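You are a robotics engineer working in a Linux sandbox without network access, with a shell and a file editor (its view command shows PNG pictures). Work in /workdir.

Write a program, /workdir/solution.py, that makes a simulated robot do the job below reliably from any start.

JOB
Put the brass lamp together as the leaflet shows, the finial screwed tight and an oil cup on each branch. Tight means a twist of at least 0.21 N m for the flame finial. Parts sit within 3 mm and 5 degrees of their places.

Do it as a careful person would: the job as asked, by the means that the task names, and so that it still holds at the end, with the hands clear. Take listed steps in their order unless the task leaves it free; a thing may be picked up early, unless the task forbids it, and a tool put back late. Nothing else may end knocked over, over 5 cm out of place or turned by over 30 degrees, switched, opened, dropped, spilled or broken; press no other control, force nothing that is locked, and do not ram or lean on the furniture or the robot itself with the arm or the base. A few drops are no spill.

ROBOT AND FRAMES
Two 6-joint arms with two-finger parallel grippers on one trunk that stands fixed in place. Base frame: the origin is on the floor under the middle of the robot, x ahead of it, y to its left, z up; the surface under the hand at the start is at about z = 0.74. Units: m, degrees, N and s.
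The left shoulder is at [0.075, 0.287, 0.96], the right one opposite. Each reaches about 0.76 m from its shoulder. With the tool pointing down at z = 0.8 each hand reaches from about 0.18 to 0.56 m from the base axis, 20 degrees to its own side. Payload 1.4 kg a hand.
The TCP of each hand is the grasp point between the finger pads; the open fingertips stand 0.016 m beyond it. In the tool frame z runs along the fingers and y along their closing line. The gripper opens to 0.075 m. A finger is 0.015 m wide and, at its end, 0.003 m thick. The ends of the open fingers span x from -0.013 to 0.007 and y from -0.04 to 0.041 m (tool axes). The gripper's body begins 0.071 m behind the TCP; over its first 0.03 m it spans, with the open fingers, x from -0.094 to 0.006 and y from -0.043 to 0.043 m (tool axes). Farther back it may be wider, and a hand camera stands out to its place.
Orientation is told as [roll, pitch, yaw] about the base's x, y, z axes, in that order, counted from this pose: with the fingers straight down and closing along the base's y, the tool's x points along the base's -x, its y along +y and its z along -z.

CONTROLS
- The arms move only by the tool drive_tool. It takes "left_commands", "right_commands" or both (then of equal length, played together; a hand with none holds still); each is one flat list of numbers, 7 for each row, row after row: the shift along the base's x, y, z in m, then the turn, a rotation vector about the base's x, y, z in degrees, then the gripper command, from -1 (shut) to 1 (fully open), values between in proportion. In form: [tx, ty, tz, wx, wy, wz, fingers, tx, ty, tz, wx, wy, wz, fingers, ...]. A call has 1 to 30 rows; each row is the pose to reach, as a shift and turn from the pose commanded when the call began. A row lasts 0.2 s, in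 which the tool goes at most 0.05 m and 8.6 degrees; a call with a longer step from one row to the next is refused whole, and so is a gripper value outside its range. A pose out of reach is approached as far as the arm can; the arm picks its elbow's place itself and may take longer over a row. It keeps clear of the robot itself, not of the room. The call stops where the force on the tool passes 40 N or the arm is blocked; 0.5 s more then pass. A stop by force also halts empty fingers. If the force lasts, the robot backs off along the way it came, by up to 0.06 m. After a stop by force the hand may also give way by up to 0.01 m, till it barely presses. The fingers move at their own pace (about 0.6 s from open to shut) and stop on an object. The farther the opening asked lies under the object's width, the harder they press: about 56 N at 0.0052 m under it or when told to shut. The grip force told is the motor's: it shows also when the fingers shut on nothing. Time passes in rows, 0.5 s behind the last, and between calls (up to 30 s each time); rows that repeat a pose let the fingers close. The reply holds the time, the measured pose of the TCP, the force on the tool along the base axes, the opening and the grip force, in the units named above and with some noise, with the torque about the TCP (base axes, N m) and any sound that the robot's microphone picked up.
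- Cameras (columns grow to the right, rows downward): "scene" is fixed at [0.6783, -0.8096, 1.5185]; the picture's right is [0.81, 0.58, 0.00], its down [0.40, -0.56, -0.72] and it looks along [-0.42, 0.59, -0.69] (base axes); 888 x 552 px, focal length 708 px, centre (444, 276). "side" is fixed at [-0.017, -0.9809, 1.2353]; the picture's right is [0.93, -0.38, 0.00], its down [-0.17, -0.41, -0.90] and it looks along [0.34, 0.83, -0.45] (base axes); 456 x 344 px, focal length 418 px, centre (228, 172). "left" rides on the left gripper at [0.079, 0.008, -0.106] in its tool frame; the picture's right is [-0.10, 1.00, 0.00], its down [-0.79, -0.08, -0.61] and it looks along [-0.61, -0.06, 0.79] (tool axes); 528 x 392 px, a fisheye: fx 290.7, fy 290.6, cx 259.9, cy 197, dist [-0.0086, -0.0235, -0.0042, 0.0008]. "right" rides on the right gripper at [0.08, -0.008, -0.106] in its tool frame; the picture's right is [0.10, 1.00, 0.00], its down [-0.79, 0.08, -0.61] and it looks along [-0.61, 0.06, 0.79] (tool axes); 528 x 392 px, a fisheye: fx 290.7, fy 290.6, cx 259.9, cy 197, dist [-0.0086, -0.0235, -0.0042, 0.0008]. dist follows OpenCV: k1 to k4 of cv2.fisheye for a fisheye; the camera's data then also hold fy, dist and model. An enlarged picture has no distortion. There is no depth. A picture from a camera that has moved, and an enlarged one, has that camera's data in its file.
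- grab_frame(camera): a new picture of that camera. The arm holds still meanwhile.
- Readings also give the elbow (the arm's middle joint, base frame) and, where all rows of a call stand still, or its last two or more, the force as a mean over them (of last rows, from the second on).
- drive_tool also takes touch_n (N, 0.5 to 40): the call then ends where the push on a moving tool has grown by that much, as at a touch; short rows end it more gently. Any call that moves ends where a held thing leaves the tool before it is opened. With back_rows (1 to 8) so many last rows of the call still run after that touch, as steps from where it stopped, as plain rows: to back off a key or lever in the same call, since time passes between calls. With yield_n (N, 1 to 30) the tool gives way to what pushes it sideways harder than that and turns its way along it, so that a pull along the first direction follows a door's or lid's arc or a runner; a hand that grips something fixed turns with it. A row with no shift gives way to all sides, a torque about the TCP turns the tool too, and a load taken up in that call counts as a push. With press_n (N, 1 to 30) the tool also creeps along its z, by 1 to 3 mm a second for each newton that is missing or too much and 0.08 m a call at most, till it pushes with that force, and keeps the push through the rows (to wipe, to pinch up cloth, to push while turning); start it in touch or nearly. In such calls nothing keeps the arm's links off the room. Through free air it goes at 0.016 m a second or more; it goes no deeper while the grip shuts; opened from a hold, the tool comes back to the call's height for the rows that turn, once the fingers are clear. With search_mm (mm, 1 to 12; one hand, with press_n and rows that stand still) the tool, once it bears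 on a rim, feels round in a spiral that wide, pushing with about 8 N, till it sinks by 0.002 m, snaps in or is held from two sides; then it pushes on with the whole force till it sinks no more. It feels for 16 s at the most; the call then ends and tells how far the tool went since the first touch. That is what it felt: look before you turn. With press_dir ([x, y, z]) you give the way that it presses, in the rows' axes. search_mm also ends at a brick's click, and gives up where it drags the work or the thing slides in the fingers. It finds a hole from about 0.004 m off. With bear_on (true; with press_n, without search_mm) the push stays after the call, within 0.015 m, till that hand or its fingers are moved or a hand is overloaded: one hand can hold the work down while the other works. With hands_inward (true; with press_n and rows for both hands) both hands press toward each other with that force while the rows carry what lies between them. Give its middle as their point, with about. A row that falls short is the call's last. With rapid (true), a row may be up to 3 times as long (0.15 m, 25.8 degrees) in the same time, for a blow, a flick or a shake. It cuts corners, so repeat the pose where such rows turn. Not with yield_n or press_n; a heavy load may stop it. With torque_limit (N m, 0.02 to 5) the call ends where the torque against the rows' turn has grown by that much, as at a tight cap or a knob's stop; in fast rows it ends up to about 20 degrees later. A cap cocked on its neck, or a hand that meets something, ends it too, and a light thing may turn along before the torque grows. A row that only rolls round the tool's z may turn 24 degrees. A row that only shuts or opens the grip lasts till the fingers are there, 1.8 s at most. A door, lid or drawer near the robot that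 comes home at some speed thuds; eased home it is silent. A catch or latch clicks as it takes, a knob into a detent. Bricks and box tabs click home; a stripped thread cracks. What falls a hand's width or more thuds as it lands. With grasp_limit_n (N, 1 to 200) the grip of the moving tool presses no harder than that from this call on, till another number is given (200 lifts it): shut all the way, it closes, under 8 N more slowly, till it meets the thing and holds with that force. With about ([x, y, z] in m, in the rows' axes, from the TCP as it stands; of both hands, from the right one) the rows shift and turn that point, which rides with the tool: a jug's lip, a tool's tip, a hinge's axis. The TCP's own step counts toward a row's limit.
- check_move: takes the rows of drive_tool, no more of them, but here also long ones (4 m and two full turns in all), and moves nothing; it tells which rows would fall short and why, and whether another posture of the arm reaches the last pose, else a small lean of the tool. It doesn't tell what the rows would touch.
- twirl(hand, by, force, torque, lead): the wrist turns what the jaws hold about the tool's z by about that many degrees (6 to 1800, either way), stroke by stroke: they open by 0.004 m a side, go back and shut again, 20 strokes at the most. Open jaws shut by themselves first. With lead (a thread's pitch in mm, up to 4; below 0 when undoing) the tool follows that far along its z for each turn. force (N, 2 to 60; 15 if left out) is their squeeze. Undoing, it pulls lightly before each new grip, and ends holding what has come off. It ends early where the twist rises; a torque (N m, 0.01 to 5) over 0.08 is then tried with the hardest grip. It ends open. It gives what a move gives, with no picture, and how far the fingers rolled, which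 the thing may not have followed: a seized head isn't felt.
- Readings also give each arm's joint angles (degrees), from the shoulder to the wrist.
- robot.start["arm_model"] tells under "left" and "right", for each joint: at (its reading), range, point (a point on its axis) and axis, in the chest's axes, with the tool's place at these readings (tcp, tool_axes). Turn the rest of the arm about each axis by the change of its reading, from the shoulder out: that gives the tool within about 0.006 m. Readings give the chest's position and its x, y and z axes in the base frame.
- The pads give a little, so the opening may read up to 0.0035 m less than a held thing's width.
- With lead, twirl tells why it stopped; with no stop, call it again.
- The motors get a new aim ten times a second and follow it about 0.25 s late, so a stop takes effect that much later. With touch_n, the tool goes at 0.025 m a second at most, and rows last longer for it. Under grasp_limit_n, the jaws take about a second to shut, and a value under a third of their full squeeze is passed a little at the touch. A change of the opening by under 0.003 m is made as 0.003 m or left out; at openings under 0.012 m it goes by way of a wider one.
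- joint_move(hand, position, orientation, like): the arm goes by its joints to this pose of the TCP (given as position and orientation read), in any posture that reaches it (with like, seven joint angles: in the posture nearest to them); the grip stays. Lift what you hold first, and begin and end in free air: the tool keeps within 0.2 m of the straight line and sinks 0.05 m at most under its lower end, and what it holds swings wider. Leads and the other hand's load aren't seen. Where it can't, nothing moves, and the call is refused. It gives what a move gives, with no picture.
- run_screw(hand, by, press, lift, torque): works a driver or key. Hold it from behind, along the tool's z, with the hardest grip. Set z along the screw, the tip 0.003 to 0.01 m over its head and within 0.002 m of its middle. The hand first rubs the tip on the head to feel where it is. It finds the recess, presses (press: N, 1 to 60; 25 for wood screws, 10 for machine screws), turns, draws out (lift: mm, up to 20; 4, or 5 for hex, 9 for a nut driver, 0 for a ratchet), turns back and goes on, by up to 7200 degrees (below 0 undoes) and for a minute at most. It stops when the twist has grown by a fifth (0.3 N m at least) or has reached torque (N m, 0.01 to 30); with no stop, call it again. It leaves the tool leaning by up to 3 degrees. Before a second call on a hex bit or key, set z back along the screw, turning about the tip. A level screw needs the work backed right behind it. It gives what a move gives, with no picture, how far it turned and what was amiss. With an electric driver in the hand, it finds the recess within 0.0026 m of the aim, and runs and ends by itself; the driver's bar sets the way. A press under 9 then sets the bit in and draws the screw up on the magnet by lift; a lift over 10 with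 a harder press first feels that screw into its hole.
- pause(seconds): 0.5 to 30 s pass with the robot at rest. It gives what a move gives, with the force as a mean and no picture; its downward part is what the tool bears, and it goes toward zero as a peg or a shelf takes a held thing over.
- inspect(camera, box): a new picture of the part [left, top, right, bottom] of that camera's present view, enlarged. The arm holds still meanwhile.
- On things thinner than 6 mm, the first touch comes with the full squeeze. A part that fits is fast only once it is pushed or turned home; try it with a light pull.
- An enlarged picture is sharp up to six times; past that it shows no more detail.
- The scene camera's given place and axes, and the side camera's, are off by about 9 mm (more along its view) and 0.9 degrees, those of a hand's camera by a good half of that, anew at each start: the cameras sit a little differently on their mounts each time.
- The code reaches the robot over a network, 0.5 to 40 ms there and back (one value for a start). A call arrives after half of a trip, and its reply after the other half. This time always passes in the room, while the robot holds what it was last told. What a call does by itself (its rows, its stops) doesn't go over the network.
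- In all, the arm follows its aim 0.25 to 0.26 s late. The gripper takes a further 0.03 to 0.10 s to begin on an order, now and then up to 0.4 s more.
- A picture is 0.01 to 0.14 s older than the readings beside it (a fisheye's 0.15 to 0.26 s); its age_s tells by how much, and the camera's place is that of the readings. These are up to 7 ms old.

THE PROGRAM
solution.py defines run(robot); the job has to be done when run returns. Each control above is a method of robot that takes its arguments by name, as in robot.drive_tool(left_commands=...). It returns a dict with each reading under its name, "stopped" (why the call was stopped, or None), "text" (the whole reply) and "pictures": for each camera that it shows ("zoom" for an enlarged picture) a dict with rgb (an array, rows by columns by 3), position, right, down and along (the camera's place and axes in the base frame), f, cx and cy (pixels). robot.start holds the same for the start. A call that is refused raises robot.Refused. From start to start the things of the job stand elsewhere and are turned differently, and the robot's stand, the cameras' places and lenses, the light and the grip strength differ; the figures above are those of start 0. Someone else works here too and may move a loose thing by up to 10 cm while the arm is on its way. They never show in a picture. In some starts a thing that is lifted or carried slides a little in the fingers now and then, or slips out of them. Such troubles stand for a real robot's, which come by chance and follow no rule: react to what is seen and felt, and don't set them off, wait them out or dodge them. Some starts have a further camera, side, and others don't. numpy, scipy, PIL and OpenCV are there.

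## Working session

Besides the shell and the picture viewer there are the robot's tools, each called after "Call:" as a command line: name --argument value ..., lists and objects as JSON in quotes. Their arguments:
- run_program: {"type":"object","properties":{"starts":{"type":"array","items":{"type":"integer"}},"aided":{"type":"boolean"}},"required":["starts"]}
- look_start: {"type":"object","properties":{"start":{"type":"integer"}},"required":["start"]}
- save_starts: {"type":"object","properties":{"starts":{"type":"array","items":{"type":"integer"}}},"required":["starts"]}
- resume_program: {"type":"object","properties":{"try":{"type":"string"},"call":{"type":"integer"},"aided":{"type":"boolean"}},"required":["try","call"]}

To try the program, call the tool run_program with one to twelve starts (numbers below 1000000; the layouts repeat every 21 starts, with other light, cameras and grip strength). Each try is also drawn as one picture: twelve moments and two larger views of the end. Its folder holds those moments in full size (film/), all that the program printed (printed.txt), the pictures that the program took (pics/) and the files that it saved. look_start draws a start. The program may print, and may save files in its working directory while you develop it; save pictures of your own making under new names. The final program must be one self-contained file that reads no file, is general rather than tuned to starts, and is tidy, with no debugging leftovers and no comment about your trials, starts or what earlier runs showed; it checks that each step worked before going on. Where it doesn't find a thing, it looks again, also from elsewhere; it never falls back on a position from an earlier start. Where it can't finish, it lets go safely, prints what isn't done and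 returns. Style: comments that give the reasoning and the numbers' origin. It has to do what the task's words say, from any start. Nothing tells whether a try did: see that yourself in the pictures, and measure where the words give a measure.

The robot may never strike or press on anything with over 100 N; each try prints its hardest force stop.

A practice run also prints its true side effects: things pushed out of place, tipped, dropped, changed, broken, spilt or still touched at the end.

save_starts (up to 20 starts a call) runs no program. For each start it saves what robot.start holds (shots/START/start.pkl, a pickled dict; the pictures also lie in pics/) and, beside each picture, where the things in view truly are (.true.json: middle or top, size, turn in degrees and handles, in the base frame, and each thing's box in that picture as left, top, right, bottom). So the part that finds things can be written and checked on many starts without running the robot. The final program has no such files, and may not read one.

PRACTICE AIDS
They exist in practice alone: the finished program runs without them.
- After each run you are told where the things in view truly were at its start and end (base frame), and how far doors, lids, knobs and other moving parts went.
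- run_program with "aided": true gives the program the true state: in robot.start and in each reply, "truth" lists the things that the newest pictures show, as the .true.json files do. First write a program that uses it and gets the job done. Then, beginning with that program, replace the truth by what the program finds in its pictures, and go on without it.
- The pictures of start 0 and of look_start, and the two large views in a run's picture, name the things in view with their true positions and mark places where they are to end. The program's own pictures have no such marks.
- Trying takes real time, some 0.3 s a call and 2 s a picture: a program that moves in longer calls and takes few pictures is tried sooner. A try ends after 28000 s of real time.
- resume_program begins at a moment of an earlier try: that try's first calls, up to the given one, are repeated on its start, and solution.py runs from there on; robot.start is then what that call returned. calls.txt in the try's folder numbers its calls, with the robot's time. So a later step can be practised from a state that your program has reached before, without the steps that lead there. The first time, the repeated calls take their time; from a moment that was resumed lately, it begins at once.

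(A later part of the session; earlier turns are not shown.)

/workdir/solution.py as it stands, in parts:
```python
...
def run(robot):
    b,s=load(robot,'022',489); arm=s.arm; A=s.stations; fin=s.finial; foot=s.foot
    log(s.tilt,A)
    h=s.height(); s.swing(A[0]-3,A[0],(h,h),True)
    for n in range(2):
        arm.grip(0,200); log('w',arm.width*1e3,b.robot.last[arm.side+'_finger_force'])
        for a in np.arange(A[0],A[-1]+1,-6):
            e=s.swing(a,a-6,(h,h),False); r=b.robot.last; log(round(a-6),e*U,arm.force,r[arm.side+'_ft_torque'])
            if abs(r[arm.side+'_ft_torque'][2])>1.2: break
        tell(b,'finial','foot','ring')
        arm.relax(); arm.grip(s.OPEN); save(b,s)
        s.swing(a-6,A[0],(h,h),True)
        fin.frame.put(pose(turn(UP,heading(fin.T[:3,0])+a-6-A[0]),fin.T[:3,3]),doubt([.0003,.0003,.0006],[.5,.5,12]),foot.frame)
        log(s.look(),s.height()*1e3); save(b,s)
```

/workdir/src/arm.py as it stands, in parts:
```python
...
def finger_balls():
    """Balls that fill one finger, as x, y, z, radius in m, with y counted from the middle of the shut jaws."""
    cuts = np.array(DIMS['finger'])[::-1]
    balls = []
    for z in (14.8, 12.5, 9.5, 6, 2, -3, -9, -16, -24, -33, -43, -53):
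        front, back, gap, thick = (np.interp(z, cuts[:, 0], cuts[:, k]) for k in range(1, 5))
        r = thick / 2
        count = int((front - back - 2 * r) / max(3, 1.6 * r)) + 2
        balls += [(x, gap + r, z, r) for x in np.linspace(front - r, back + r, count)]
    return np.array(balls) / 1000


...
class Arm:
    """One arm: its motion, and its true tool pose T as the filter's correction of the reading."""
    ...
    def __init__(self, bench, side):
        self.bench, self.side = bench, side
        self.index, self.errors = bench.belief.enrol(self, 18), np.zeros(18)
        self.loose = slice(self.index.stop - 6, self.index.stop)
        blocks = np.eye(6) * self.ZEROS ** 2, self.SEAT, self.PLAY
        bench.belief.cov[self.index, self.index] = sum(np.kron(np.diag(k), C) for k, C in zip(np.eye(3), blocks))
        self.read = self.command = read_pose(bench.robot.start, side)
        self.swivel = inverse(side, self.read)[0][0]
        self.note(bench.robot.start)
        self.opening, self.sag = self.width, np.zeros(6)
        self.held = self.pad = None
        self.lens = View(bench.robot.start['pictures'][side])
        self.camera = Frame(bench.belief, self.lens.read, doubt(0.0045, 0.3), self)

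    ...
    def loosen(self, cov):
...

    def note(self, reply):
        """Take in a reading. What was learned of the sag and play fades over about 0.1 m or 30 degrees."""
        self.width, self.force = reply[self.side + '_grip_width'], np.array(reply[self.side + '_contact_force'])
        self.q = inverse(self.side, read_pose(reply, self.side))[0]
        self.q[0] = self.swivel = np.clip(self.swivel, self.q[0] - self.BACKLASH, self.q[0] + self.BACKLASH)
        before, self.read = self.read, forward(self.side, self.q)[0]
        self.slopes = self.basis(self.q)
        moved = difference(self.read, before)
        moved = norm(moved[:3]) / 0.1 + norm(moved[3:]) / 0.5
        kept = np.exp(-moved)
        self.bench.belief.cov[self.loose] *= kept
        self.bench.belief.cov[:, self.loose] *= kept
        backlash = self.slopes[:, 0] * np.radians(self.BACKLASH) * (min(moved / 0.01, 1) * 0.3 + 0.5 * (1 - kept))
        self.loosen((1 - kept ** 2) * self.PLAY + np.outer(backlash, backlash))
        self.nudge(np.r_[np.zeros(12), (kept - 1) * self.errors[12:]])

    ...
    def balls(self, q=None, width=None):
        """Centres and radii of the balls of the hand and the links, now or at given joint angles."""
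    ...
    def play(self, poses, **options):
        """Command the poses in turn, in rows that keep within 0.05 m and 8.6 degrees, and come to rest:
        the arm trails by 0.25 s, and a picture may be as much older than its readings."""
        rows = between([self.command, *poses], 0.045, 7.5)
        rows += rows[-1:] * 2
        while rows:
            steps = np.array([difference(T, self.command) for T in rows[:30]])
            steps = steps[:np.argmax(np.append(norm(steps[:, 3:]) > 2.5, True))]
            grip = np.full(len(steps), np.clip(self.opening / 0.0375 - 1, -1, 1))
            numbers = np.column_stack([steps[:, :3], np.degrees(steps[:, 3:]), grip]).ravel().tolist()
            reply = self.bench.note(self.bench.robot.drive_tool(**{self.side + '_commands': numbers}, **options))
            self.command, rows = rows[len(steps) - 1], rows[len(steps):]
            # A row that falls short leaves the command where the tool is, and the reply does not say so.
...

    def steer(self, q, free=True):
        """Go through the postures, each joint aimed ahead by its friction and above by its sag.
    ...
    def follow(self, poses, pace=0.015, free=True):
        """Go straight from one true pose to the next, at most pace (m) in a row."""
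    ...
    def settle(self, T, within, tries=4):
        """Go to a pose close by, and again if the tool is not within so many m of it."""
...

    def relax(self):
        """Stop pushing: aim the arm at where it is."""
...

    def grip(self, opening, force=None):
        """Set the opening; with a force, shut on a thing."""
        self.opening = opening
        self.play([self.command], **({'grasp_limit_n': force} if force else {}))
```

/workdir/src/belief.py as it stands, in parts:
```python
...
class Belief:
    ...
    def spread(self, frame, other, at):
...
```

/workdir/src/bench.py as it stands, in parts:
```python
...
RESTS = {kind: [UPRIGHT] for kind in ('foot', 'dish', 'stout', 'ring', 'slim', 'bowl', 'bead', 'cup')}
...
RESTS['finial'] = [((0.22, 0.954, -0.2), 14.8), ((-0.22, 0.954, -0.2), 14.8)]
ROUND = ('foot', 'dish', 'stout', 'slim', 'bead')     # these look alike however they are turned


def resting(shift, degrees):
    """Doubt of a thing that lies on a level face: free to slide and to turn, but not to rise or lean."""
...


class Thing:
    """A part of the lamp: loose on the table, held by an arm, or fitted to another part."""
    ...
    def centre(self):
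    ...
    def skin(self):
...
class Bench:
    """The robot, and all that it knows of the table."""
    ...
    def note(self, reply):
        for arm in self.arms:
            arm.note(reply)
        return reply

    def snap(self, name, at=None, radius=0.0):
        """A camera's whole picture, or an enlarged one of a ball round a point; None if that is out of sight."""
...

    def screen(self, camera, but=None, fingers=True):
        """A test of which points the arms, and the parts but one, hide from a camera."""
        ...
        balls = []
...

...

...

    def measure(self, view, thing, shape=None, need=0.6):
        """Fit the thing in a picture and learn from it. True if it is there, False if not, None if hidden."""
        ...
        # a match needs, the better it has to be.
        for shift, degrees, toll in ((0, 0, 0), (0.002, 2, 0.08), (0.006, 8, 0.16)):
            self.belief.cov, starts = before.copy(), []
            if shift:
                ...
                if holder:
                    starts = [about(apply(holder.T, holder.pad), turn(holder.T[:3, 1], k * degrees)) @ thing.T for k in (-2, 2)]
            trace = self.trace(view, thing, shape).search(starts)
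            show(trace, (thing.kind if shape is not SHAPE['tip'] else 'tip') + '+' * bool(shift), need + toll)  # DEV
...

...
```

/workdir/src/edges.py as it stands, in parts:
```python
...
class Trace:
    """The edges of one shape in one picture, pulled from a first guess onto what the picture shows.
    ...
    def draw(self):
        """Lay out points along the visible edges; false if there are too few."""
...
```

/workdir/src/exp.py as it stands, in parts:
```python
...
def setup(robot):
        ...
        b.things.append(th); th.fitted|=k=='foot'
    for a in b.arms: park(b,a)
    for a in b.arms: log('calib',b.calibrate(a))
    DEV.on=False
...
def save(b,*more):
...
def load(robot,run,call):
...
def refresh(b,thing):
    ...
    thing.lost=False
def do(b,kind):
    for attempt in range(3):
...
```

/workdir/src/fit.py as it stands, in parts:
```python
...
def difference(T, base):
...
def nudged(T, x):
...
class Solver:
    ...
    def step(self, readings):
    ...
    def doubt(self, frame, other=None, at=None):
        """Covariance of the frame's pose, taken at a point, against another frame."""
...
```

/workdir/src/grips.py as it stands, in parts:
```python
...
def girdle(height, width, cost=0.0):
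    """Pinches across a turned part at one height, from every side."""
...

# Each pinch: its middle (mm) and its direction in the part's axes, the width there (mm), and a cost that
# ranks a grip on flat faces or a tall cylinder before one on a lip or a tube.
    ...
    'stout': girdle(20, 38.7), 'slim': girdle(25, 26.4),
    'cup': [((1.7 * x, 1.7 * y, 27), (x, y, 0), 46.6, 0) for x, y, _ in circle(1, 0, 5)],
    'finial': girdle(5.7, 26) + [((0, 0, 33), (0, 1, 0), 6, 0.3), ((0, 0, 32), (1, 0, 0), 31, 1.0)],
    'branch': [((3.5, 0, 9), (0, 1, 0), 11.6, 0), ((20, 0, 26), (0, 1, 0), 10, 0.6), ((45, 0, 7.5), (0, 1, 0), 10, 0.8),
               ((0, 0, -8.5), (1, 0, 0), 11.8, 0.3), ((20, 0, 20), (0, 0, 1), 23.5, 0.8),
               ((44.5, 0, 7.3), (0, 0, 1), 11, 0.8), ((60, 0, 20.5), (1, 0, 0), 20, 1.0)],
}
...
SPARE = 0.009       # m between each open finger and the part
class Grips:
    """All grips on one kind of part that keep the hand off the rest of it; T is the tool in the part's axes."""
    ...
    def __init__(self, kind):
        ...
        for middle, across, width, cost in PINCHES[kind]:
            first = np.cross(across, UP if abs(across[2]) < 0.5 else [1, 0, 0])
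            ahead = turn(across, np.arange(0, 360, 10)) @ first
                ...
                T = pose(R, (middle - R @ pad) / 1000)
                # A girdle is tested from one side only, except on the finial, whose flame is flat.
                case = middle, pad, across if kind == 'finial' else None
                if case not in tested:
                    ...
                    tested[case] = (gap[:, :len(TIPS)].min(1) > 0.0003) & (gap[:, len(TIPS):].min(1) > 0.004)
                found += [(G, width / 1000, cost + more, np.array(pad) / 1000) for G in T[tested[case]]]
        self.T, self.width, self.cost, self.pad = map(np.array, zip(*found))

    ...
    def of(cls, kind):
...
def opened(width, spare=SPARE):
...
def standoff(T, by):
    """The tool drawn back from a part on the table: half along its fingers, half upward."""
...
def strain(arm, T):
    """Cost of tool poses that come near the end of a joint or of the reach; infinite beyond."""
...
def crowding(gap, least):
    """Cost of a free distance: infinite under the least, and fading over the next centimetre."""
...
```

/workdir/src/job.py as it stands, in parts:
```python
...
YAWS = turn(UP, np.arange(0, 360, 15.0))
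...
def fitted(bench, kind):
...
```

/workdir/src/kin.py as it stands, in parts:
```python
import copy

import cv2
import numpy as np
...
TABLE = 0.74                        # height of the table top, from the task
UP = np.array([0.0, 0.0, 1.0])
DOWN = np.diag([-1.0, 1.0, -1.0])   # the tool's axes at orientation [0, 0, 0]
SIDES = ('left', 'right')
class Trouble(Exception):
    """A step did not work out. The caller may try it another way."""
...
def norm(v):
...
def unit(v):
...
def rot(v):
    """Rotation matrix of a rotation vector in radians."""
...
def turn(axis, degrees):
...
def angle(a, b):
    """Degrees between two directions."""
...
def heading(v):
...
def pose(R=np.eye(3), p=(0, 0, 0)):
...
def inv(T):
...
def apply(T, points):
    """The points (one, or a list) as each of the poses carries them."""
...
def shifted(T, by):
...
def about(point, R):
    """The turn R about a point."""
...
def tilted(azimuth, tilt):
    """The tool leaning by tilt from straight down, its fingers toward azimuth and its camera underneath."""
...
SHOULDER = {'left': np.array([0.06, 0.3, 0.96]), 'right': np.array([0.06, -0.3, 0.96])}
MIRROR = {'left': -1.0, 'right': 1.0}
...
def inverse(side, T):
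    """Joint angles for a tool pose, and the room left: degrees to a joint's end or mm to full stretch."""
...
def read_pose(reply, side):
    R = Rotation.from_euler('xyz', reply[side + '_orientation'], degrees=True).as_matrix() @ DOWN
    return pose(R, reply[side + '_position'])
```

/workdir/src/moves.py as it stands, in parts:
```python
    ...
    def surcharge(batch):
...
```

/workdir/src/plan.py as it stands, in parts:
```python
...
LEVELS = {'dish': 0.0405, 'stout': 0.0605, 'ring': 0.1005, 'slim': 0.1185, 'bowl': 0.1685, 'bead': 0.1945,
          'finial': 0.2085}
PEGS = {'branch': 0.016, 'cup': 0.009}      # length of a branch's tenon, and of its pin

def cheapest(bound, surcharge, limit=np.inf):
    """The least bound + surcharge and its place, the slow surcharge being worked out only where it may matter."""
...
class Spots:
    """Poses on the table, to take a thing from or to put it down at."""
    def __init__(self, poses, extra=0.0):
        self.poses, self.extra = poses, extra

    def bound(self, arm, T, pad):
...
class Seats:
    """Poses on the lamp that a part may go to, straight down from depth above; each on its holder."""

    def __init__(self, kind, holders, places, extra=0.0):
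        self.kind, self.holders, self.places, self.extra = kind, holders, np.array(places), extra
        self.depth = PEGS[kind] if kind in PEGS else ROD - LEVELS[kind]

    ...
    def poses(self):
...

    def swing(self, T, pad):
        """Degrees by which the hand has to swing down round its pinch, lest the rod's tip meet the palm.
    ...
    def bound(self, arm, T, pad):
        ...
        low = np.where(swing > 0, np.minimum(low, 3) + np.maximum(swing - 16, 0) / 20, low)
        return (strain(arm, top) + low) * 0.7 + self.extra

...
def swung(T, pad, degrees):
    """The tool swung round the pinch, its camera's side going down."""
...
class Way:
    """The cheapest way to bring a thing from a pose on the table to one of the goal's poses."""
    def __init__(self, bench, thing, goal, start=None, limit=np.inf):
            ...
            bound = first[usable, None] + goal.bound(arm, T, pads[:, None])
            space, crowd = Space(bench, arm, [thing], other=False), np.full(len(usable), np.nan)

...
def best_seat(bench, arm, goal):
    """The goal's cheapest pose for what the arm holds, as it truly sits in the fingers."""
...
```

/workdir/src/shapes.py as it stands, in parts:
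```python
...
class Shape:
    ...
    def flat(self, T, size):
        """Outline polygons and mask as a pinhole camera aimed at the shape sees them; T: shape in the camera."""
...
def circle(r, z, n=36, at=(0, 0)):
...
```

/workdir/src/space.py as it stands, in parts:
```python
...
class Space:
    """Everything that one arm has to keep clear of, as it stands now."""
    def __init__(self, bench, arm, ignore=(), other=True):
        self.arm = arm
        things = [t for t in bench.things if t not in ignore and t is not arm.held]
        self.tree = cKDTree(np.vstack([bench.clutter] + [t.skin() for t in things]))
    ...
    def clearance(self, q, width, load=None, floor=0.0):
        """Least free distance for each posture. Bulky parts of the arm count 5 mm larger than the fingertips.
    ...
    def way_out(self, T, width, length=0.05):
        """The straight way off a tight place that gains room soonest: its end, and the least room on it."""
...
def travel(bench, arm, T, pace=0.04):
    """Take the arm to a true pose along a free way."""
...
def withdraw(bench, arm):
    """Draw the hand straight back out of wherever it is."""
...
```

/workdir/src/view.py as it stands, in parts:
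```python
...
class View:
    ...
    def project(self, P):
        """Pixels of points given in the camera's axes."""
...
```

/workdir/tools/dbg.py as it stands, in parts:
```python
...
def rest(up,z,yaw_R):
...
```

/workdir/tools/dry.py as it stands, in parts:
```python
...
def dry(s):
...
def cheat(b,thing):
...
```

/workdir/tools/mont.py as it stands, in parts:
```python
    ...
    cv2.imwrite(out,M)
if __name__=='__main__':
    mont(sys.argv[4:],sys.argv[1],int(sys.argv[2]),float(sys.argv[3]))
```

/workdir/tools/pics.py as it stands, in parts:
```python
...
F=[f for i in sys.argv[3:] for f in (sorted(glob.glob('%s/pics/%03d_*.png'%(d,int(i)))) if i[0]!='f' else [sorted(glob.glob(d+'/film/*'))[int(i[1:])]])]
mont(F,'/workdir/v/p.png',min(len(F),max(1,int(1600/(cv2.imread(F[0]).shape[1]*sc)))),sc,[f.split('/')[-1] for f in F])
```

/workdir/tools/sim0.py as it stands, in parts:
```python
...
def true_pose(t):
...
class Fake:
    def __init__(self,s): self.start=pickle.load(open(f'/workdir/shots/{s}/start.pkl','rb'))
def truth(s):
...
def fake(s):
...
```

```bash
cd /workdir
cd tools; cat > t9.py <<'E'
from dry import *
DEV.on=False
for s in map(int,sys.argv[1:]):
    b=dry(s); far=[]
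    for t in b.things[1:]:
        g=Grips.of(t.kind); c=[np.min(g.cost+Spots(t.T).bound(a,t.T@g.T,None)) for a in b.arms]
        if min(c)>1.6: far.append('%s %.1f d%.3f'%(t.kind,min(c),min(norm((t.centre-SHOULDER[a])[:2]) for a in SIDES)))
    for kind in ['dish','stout','ring','slim']+['branch']*4+['bowl','bead','finial']: cheat(b,[t for t in b.things if t.kind==kind and not t.fitted][0])
    foot=fitted(b,'foot')[0]; ring=fitted(b,'ring')[0]; g=Grips.of('cup'); out=[]
    cups=[t for t in b.things if t.kind=='cup']
    keep=np.flatnonzero((g.T[:,2,2]<-.65)&(g.T[:,2,0]<.3))
    for d in range(0,90,15):
        ring.frame.local=pose(inv(foot.T)[:3,:3]@turn(UP,d),[0,0,.1005]); cs=[]
        for br in fitted(b,'branch'):
            se=Seats('cup',[br]*24,pose(YAWS,[.06,0,.0217])); best=np.inf
            for a in b.arms:
                sp=Space(b,a,other=False); T=se.poses@g.T[keep,None]; pads=g.pad[keep]
                best=cheapest(g.cost[keep,None]+se.bound(a,T,pads[:,None]),lambda i,j:se.surcharge(sp,T[i,j],pads[i],g.width[keep][i]),best)[0]
            cs.append(best)
        out.append('%.1f'%max(cs))
    print(s,foot.T[:2,3]*100,*out,far,flush=True)
E
(python3 t9.py 0 1 2 3 4 5 6 7 8 9 10 > /tmp/a.txt &  python3 t9.py 11 12 13 14 15 16 17 18 19 20 > /tmp/b.txt; wait); cat /tmp/a.txt /tmp/b.txt
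```

```text
0 [ 29.3 -11.3] 0.3 0.2 0.2 0.4 0.2 0.2 []
1 [50.1  3.8] 1.3 1.6 0.8 0.9 1.1 1.9 ['cup 1.8 d0.695', 'finial inf d0.650']
2 [45.  9.] 0.5 0.4 0.3 0.5 0.5 0.4 ['cup inf d0.717']
3 [ 38.8 -10.6] 0.3 0.3 0.3 0.3 0.3 0.3 []
4 [48.5  4.2] 0.9 0.7 0.5 0.7 1.5 1.3 ['branch inf d0.726']
5 [52.8  6.5] 1.7 1.3 1.7 1.2 1.5 1.9 []
6 [ 45. -11.] 0.3 0.4 0.4 0.5 0.4 0.3 []
7 [45.1  4.6] 0.6 0.5 0.4 0.4 0.6 0.5 ['branch inf d0.703']
8 [48.6 -2.8] 1.2 1.5 1.2 1.8 0.7 0.7 ['branch 1.7 d0.618', 'branch 1.6 d0.591']
9 [ 35. -11.] 0.2 0.3 0.3 0.3 0.3 0.2 []
10 [49.9 -4.4] 1.6 1.6 1.4 inf 0.9 0.9 []
11 [45.6  3.3] 0.5 0.4 0.4 0.6 0.7 0.7 []
12 [45.1  1.3] 0.7 0.5 0.4 0.5 0.6 0.6 []
13 [48.9 -4.2] 0.9 1.4 1.5 2.2 0.6 0.6 []
14 [45. -1.] 0.5 0.6 0.5 0.5 0.5 0.4 []
15 [45.  9.] 0.5 0.4 0.3 0.5 0.5 0.4 []
16 [ 45. -11.] 0.3 0.4 0.4 0.5 0.4 0.3 []
17 [52.6  0.9] 2.6 1.7 2.2 inf inf inf ['branch inf d0.694']
18 [49.7  4.6] 1.8 0.9 0.6 0.7 1.7 1.4 ['branch inf d0.700', 'branch inf d0.715']
19 [ 45. -29.] 0.3 0.3 0.3 0.4 0.3 0.3 []
20 [47.8 -5.2] 0.5 0.6 0.9 0.6 0.6 0.6 ['branch inf d0.680']
```

```bash
cd /workdir/tools; cat > t9.py <<'E'
from dry import *
DEV.on=False
tiles=[]
for s in range(21):
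    b=fake(s)
    for t in b.things[1:]:
        d=[norm((t.centre-SHOULDER[a])[:2]) for a in SIDES]
        if min(d)>.645:
            a=SIDES[int(np.argmin(d))]; D=norm((t.skin()-SHOULDER[a])[:,:2])
            print(s,t.kind,t.centre*100,'L%.3f R%.3f near %.3f far %.3f'%(*d,D.min(),D.max()),'x-axis vs radial %.0f'%((heading(t.T[:3,2 if t.kind=='finial' else 0])-heading(t.centre-SHOULDER[a])+180)%360-180),'up',t.T[2,:3])
for s in range(21):
    b=fake(s); v=b.lenses['scene']; C=v.read
    X,Y=np.meshgrid(np.arange(.95,.1,-.003),np.arange(.66,-.66,-.003),indexing='ij')
    px=v.project(apply(inv(C),np.stack([X,Y,0*X+TABLE],-1).reshape(-1,3))).reshape(*X.shape,2).astype(np.float32)
    im=cv2.remap(v.rgb[:,:,::-1].copy(),px[...,0],px[...,1],cv2.INTER_LINEAR)
    for x in (.7,.8): im[int((.95-x)/.003),::4]=255
    cv2.putText(im,str(s),(3,14),0,.5,(0,255,255),1); tiles.append(im)
tiles+=[tiles[0]*0]*3
cv2.imwrite('/workdir/v/p.png',np.vstack([np.hstack(tiles[i:i+4]) for i in range(0,24,4)]))
E
python3 t9.py
```

```text
1 cup [70.7  4.5 75.4] L0.695 R0.733 near 0.671 far 0.719 x-axis vs radial -117 up [0. 0. 1.]
1 finial [ 70.  -18.4  74.9] L0.803 R0.650 near 0.634 far 0.669 x-axis vs radial -101 up [ 0.   1.  -0.2]
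2 cup [72.9 -4.1 75.4] L0.750 R0.717 near 0.692 far 0.740 x-axis vs radial -11 up [0. 0. 1.]
4 branch [72.5 -0.7 74.8] L0.732 R0.726 near 0.701 far 0.747 x-axis vs radial -83 up [0.1 1.  0. ]
7 branch [72.5 -7.2 74.8] L0.762 R0.703 near 0.667 far 0.740 x-axis vs radial 173 up [0.1 1.  0. ]
13 ring [65.9 -2.3 74.9] L0.681 R0.660 near 0.631 far 0.689 x-axis vs radial 61 up [0. 0. 1.]
14 cup [ 70.4 -18.1  75.4] L0.804 R0.655 near 0.635 far 0.682 x-axis vs radial 149 up [0. 0. 1.]
15 branch [69.   2.2 74.8] L0.688 R0.707 near 0.662 far 0.718 x-axis vs radial -98 up [0.1 1.  0. ]
17 branch [68.7 -0.4 74.8] L0.697 R0.694 near 0.651 far 0.731 x-axis vs radial 47 up [0.1 1.  0. ]
18 branch [ 74.3 -14.4  75.2] L0.814 R0.700 near 0.667 far 0.732 x-axis vs radial -44 up [-0.4  0.   0.9]
18 branch [72.8 -4.6 74.8] L0.753 R0.715 near 0.684 far 0.744 x-axis vs radial 77 up [0.1 1.  0. ]
19 cup [ 56.7 -71.3  75.4] L1.133 R0.654 near 0.628 far 0.676 x-axis vs radial -51 up [0. 0. 1.]
20 cup [66.7 -5.3 75.4] L0.702 R0.656 near 0.631 far 0.678 x-axis vs radial -106 up [0. 0. 1.]
20 branch [ 73.4 -20.7  74.8] L0.843 R0.680 near 0.652 far 0.716 x-axis vs radial 155 up [0.1 1.  0. ]
```

View /workdir/v/p.png

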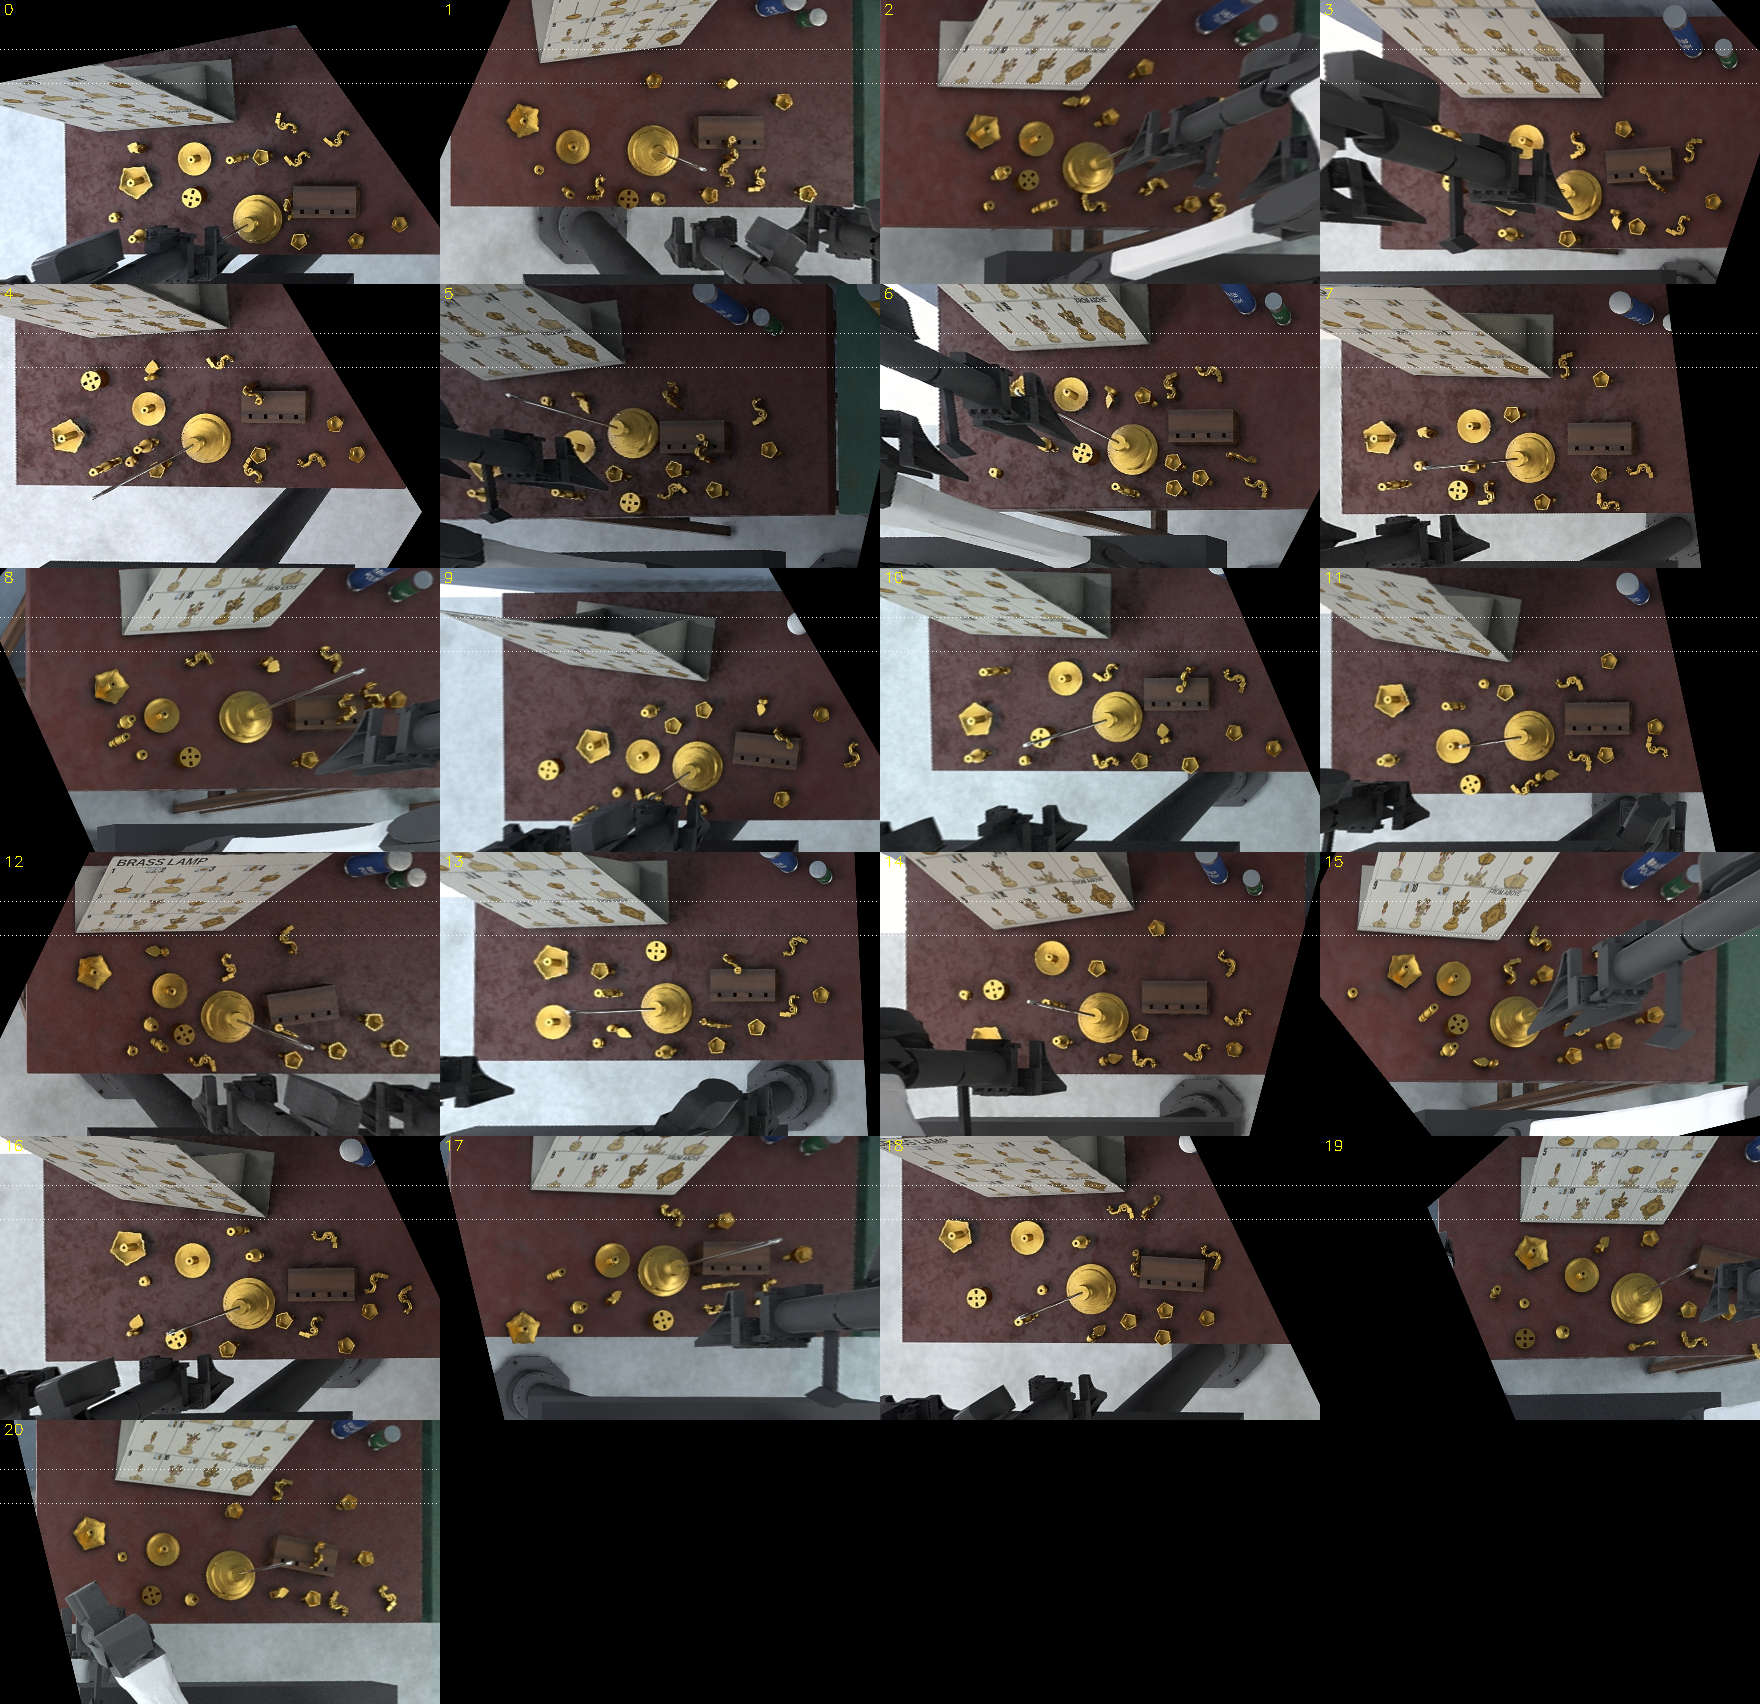

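```bash
cd /workdir/src; python3 - <<'E'
import re
def sub(f,a,b,n=1):
    s=open(f).read(); assert s.count(a)>=1,(f,a); open(f,'w').write(s.replace(a,b) if n==0 else s.replace(a,b,n))

# arm: twist reading, slip test
sub('arm.py',"""        self.q = inverse(self.side, read_pose(reply, self.side))[0]
""","""        self.twist = reply[self.side + '_ft_torque'][2]
        self.q = inverse(self.side, read_pose(reply, self.side))[0]
""")
sub('arm.py',"self.held = self.pad = None","self.held = self.pad = self.span = None")
sub('arm.py',"""    def relax(self):""","""    def holds(self):
        \"\"\"Whether the fingers still stand about as far apart as when they took the thing.\"\"\"
        return self.held is not None and self.width > 0.6 * self.span

    def relax(self):""")

# grips
sub('grips.py',"""# Each pinch:""","""def askew(middle, across, thick, long):
    \"\"\"Pinches up to 30 degrees off square, on a lying part that the arm can barely reach.\"\"\"
    return [(middle, tuple(turn([0, 1, 0], a) @ across), thick * np.cos(np.radians(a)) + long * abs(np.sin(np.radians(a))),
             1 + abs(a) / 30) for a in (-30, -15, 15, 30)]


# Each pinch:""")
sub('grips.py',"""    'cup': [((1.7 * x, 1.7 * y, 27), (x, y, 0), 46.6, 0) for x, y, _ in circle(1, 0, 5)],
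    'finial': girdle(5.7, 26) + [((0, 0, 33), (0, 1, 0), 6, 0.3), ((0, 0, 32), (1, 0, 0), 31, 1.0)],
""","""    'cup': [((1.7 * x, 1.7 * y, 27), (x, y, 0), 46.6, 0) for x, y, _ in circle(1, 0, 5)]
    + [((-18.6 * x, -18.6 * y, 23.5), tuple(unit([x, y, k])), 4 + 5 * k, 1.5 + k) for x, y, _ in circle(1, 0, 5) for k in (0.5, 1)],
    'finial': girdle(5.7, 26) + [((0, 0, 33), (0, 1, 0), 6, 0.3), ((0, 0, 32), (1, 0, 0), 31, 1.0)]
    + askew((0, 0, 5.7), (1, 0, 0), 26, 10),
""")
sub('grips.py',"""((44.5, 0, 7.3), (0, 0, 1), 11, 0.8), ((60, 0, 20.5), (1, 0, 0), 20, 1.0)],""",
"""((44.5, 0, 7.3), (0, 0, 1), 11, 0.8), ((60, 0, 20.5), (1, 0, 0), 20, 1.0), ((60, 0, 20.5), (0, 1, 0), 20, 1.0)]
    + askew((0, 0, -8.5), (1, 0, 0), 11.8, 15) + askew((60, 0, 20.5), (1, 0, 0), 20, 2) + askew((44.5, 0, 7.3), (0, 0, 1), 11, 12),""")
sub('grips.py',"""                # A girdle is tested from one side only, except on the finial, whose flame is flat.
                case = middle, pad, across if kind == 'finial' else None""","""                case = middle, pad, None if kind in ROUND + ('ring',) else across     # round parts: one side will do""")
sub('grips.py',"""                found += [(G, width / 1000, cost + more, np.array(pad) / 1000) for G in T[tested[case]]]
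        self.T, self.width, self.cost, self.pad = map(np.array, zip(*found))""","""                found += [(G, width / 1000, cost + more, np.array(pad) / 1000) for G in T[tested[case]]]
        self.T, self.width, self.cost, self.pad = map(np.array, zip(*found))""")
sub('grips.py',"first = np.cross(across, UP if abs(across[2]) < 0.5 else [1, 0, 0])","first = unit(np.cross(across, UP if abs(across[2]) < 0.9 else [1, 0, 0]))")

# measure: a wider last stage for held things, and extra starts
sub('bench.py',"""    def measure(self, view, thing, shape=None, need=0.6):""","""    def measure(self, view, thing, shape=None, need=0.6):""")
sub('bench.py',"""        for shift, degrees, toll in ((0, 0, 0), (0.002, 2, 0.08), (0.006, 8, 0.16)):
            self.belief.cov, starts = before.copy(), []""","""        for shift, degrees, toll in ((0, 0, 0), (0.002, 2, 0.08), (0.006, 8, 0.16), (0.006, 18, 0.18))[:3 + bool(holder)]:
            self.belief.cov, starts = before.copy(), []""")
sub('bench.py',"""                    starts = [about(apply(holder.T, holder.pad), turn(holder.T[:3, 1], k * degrees)) @ thing.T for k in (-2, 2)]
""","""                    swings = [(1, 2)] + [(0, 1.2), (2, 1.2)] * (degrees > 10)
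                    starts = [about(apply(holder.T, holder.pad), turn(holder.T[:3, axis], sign * k * degrees)) @ thing.T
                              for axis, k in swings for sign in (1, -1)]
""")
sub('bench.py',"""                for arm in self.arms:
                    arm.loosen(doubt(shift / 2, degrees / 12))""","""                for arm in self.arms:
                    arm.loosen(doubt(shift / 2, shift * 110))""")
E
cat > moves.py <<'E'
from plan import *


# --- Looking -------------------------------------------------------------------------------------------------

def park(bench, arm):
    """Take the arm high up and out to its own side."""
    s = -MIRROR[arm.side]
    home = pose(tilted(35 * s, 25), [0.29, 0.47 * s, 1.02])
    if norm(difference(arm.T, home)[:3]) > 0.03:
        travel(bench, arm, home)


def glance(bench, camera, thing):
    """Measure a thing in an enlarged picture: true if it is there, false if not, None if it is out of sight."""
    reach = 3 * np.sqrt(np.trace(bench.belief.spread(thing.frame, bench.cameras[camera], thing.centre)[:3, :3]))
    return bench.measure(bench.snap(camera, thing.centre, thing.shape.radius + 0.008 + reach), thing)


def face(bench, arm, at, subjects, worker=None, poses=()):
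    """Put the hand where its camera sees the subjects (things, with the shapes to look for) round a point.

    Beside a working arm it looks across that arm's own view, as things will be at the first of the poses
    which that arm is to take, and keeps clear of all of them."""
    azimuth, dip, distance = (a.ravel() for a in np.meshgrid(np.arange(-180, 180, 12), (5, 20, 35, 50, 65),
                                                             (0.22, 0.27, 0.33, 0.42)))
    # The point is put 14 degrees off the fingers' direction: well above the fingertips in the picture.
    R, sight = tilted(azimuth, 76 - dip), tilted(azimuth, 90 - dip)[..., 2]
    T = pose(R, at - sight * distance[:, None] - R @ arm.camera.local[:3, 3])
    bound, space = strain(arm, T) + 5 * distance + np.abs(dip - 28) / 60, Space(bench, arm)
    if worker:
        centres, radii = worker.balls(worker.reach(np.array([worker.T, *poses]))[0])
        space.other = np.vstack(centres), np.tile(radii, len(centres))
        now, worker.T = worker.T, poses[0]
        bound += 2 * (unit(sight * [1, 1, 0]) @ unit((at - worker.camera.T[:3, 3]) * [1, 1, 0])) ** 2
    targets = [(shape, thing.T, None, bench.screen(arm.camera, thing, arms=[worker] * bool(worker))) for thing, shape in subjects]
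    if worker:
        worker.T = now

    def surcharge(batch):
        cost = np.where(space.clearance(arm.reach(T[batch])[0], arm.width) > 0.022, 0, np.inf)
        for k in np.flatnonzero(cost == 0):
            for target in targets:
                trace = Trace(arm.lens, T[batch[k]] @ arm.camera.local, *target)
                cost[k] += 2.5 * (1 - trace.draw() * trace.share) ** 2
        return cost

    for _ in range(3):
        place = cheapest(bound, surcharge)[1]
        if place is None:
            break
        log('face', arm.side, azimuth[place], dip[place], distance[place])  # DEV
        try:
            return travel(bench, arm, T[place])
        except Trouble:
            bound += 3 * (norm(T[:, :3, 3] - T[place][:3, 3]) < 0.08)


def whole(*things):
    return [(thing, thing.shape) for thing in things]


def compare(bench, subjects, cameras):
    """Measure things in the same pictures, where the errors of cameras and arms cancel.

    Gives, for each camera and thing, whether it was found (1), missed (-1) or out of sight (0)."""
    middles = np.array([apply(thing.T, shape.centre) for thing, shape in subjects])
    at = middles.mean(0)
    radius = max(norm(middle - at) + shape.radius for middle, (_, shape) in zip(middles, subjects))
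    found = []
    for camera in cameras:
        view = bench.snap(camera, at, radius + 0.003)
        found.append([{True: 1, False: -1, None: 0}[bench.measure(view, *subject)] for subject in subjects])
    return np.array(found)


# --- Taking a part and putting it down -----------------------------------------------------------------------

SLIDING = doubt(0.0005, 1)      # how far a part commonly creeps in the fingers on its way


def close_on(arm, thing, G, pad):
    """Shut the fingers on a thing, which they centre between them."""
    arm.grip(0.0, 200)
    off = apply(inv(arm.T), apply(thing.T @ G, pad))[1]
    thing.frame.put(shifted(thing.T, -off * arm.T[:3, 1]), doubt([0.0015, 0.0006, 0.0015], [2, 4, 2], arm.T[:3, :3]), arm)
    arm.held, arm.pad, arm.span = thing, pad, max(arm.width, 0.001)


def take(bench, arm, thing, k):
    """Take the thing off the table with its grip number k, and measure how it sits in the fingers."""
    grips = Grips.of(thing.kind)
    G, width, pad = grips.T[k], grips.width[k], grips.pad[k]
    thing.failures.append((arm, G))
    park(bench, bench.other(arm))
    arm.grip(opened(width))
    travel(bench, arm, standoff(thing.T @ G, 0.05))
    for by, within in ((0.012, 0.003), (0.0, 0.001)):
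        thing.frame.loosen(resting(0.0005, 0 if thing.kind in ROUND else 0.5))
        if not glance(bench, arm.side, thing):
            thing.lost = True
            raise Trouble(f'the {thing.kind} is not where it was')
        arm.settle(standoff(thing.T @ G, by), within, 3)
    log('before close', difference(arm.T, thing.T @ G) * 1000)  # DEV
    DEV.width = width  # DEV
    close_on(arm, thing, G, pad)
    log('closed', arm.width * 1000, width * 1000)  # DEV
    if not 0.45 * width - 0.002 < arm.width < width + 0.006:
        thing.frame.put(thing.T, resting(0.004, 5))
        thing.lost = True
        let_go(bench, arm)
        raise Trouble(f'the fingers missed the {thing.kind}')
    arm.follow([shifted(arm.T, 0.012 * UP), standoff(shifted(arm.T, 0.012 * UP), 0.04)], 0.01)
    if not glance(bench, arm.side, thing):
        raise Trouble(f'the {thing.kind} is not in the fingers as it should be')
    log('in hand', arm.width * 1000, difference(thing.frame.local, inv(G)) * [1e3, 1e3, 1e3, 57, 57, 57])  # DEV


def let_go(bench, arm, spare=SPARE):
    """Open the fingers as far as there is room, and draw them away."""
    space = Space(bench, arm)
    widths = opened(arm.width, np.linspace(spare, 0.003, 4))
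    gap = space.clearance(np.tile(arm.q, (4, 1)), widths, floor=0.005)
    arm.held = None
    arm.relax()
    arm.grip(widths[np.argmax(np.minimum(gap, 0.002))])
    withdraw(bench, arm)


def put_down(bench, arm, spots):
    """Set the held thing down at the best of the spots."""
    thing, spot = arm.held, spots.poses[best_seat(bench, arm, spots)]
    log('put down', thing.kind, spot[:3, 3] * 100, heading(spot[:3, 0]), spot[2, :3])  # DEV
    park(bench, bench.other(arm))
    travel(bench, arm, standoff(spot @ inv(thing.frame.local), 0.045))
    thing.frame.loosen(SLIDING)
    glance(bench, arm.side, thing)
    arm.follow([shifted(spot, 0.012 * UP) @ inv(thing.frame.local)])
    # The table is felt: the arm's height is known to a few millimetres only.
    for height in (0.004, -0.001, -0.006, -0.01):
        arm.follow([shifted(spot, height * UP) @ inv(thing.frame.local)], 0.003, free=False)
        log('   down', height * 1000, difference(thing.T, spot) * 1000, arm.force)  # DEV
        if thing.T[2, 3] - spot[2, 3] > height + 0.0045:
            break
    thing.frame.put(shifted(spot, (thing.T - spot)[:3, 3] * [1, 1, 0]), resting(0.003, 0 if thing.kind in ROUND else 4) + TEETER * (thing.kind in LYING))
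    let_go(bench, arm)
    thing.lost = not glance(bench, arm.side, thing)


def rake(bench, thing):
    """Draw a part nearer that no grip can reach. With the camera turned to the side the hand can lie lower,
    and the tip of the shut fingers then gets 0.06 m farther than a pinch does."""
    skin, choices = thing.skin()[:, :2], []
    tree = cKDTree(skin)
    for arm in bench.arms:
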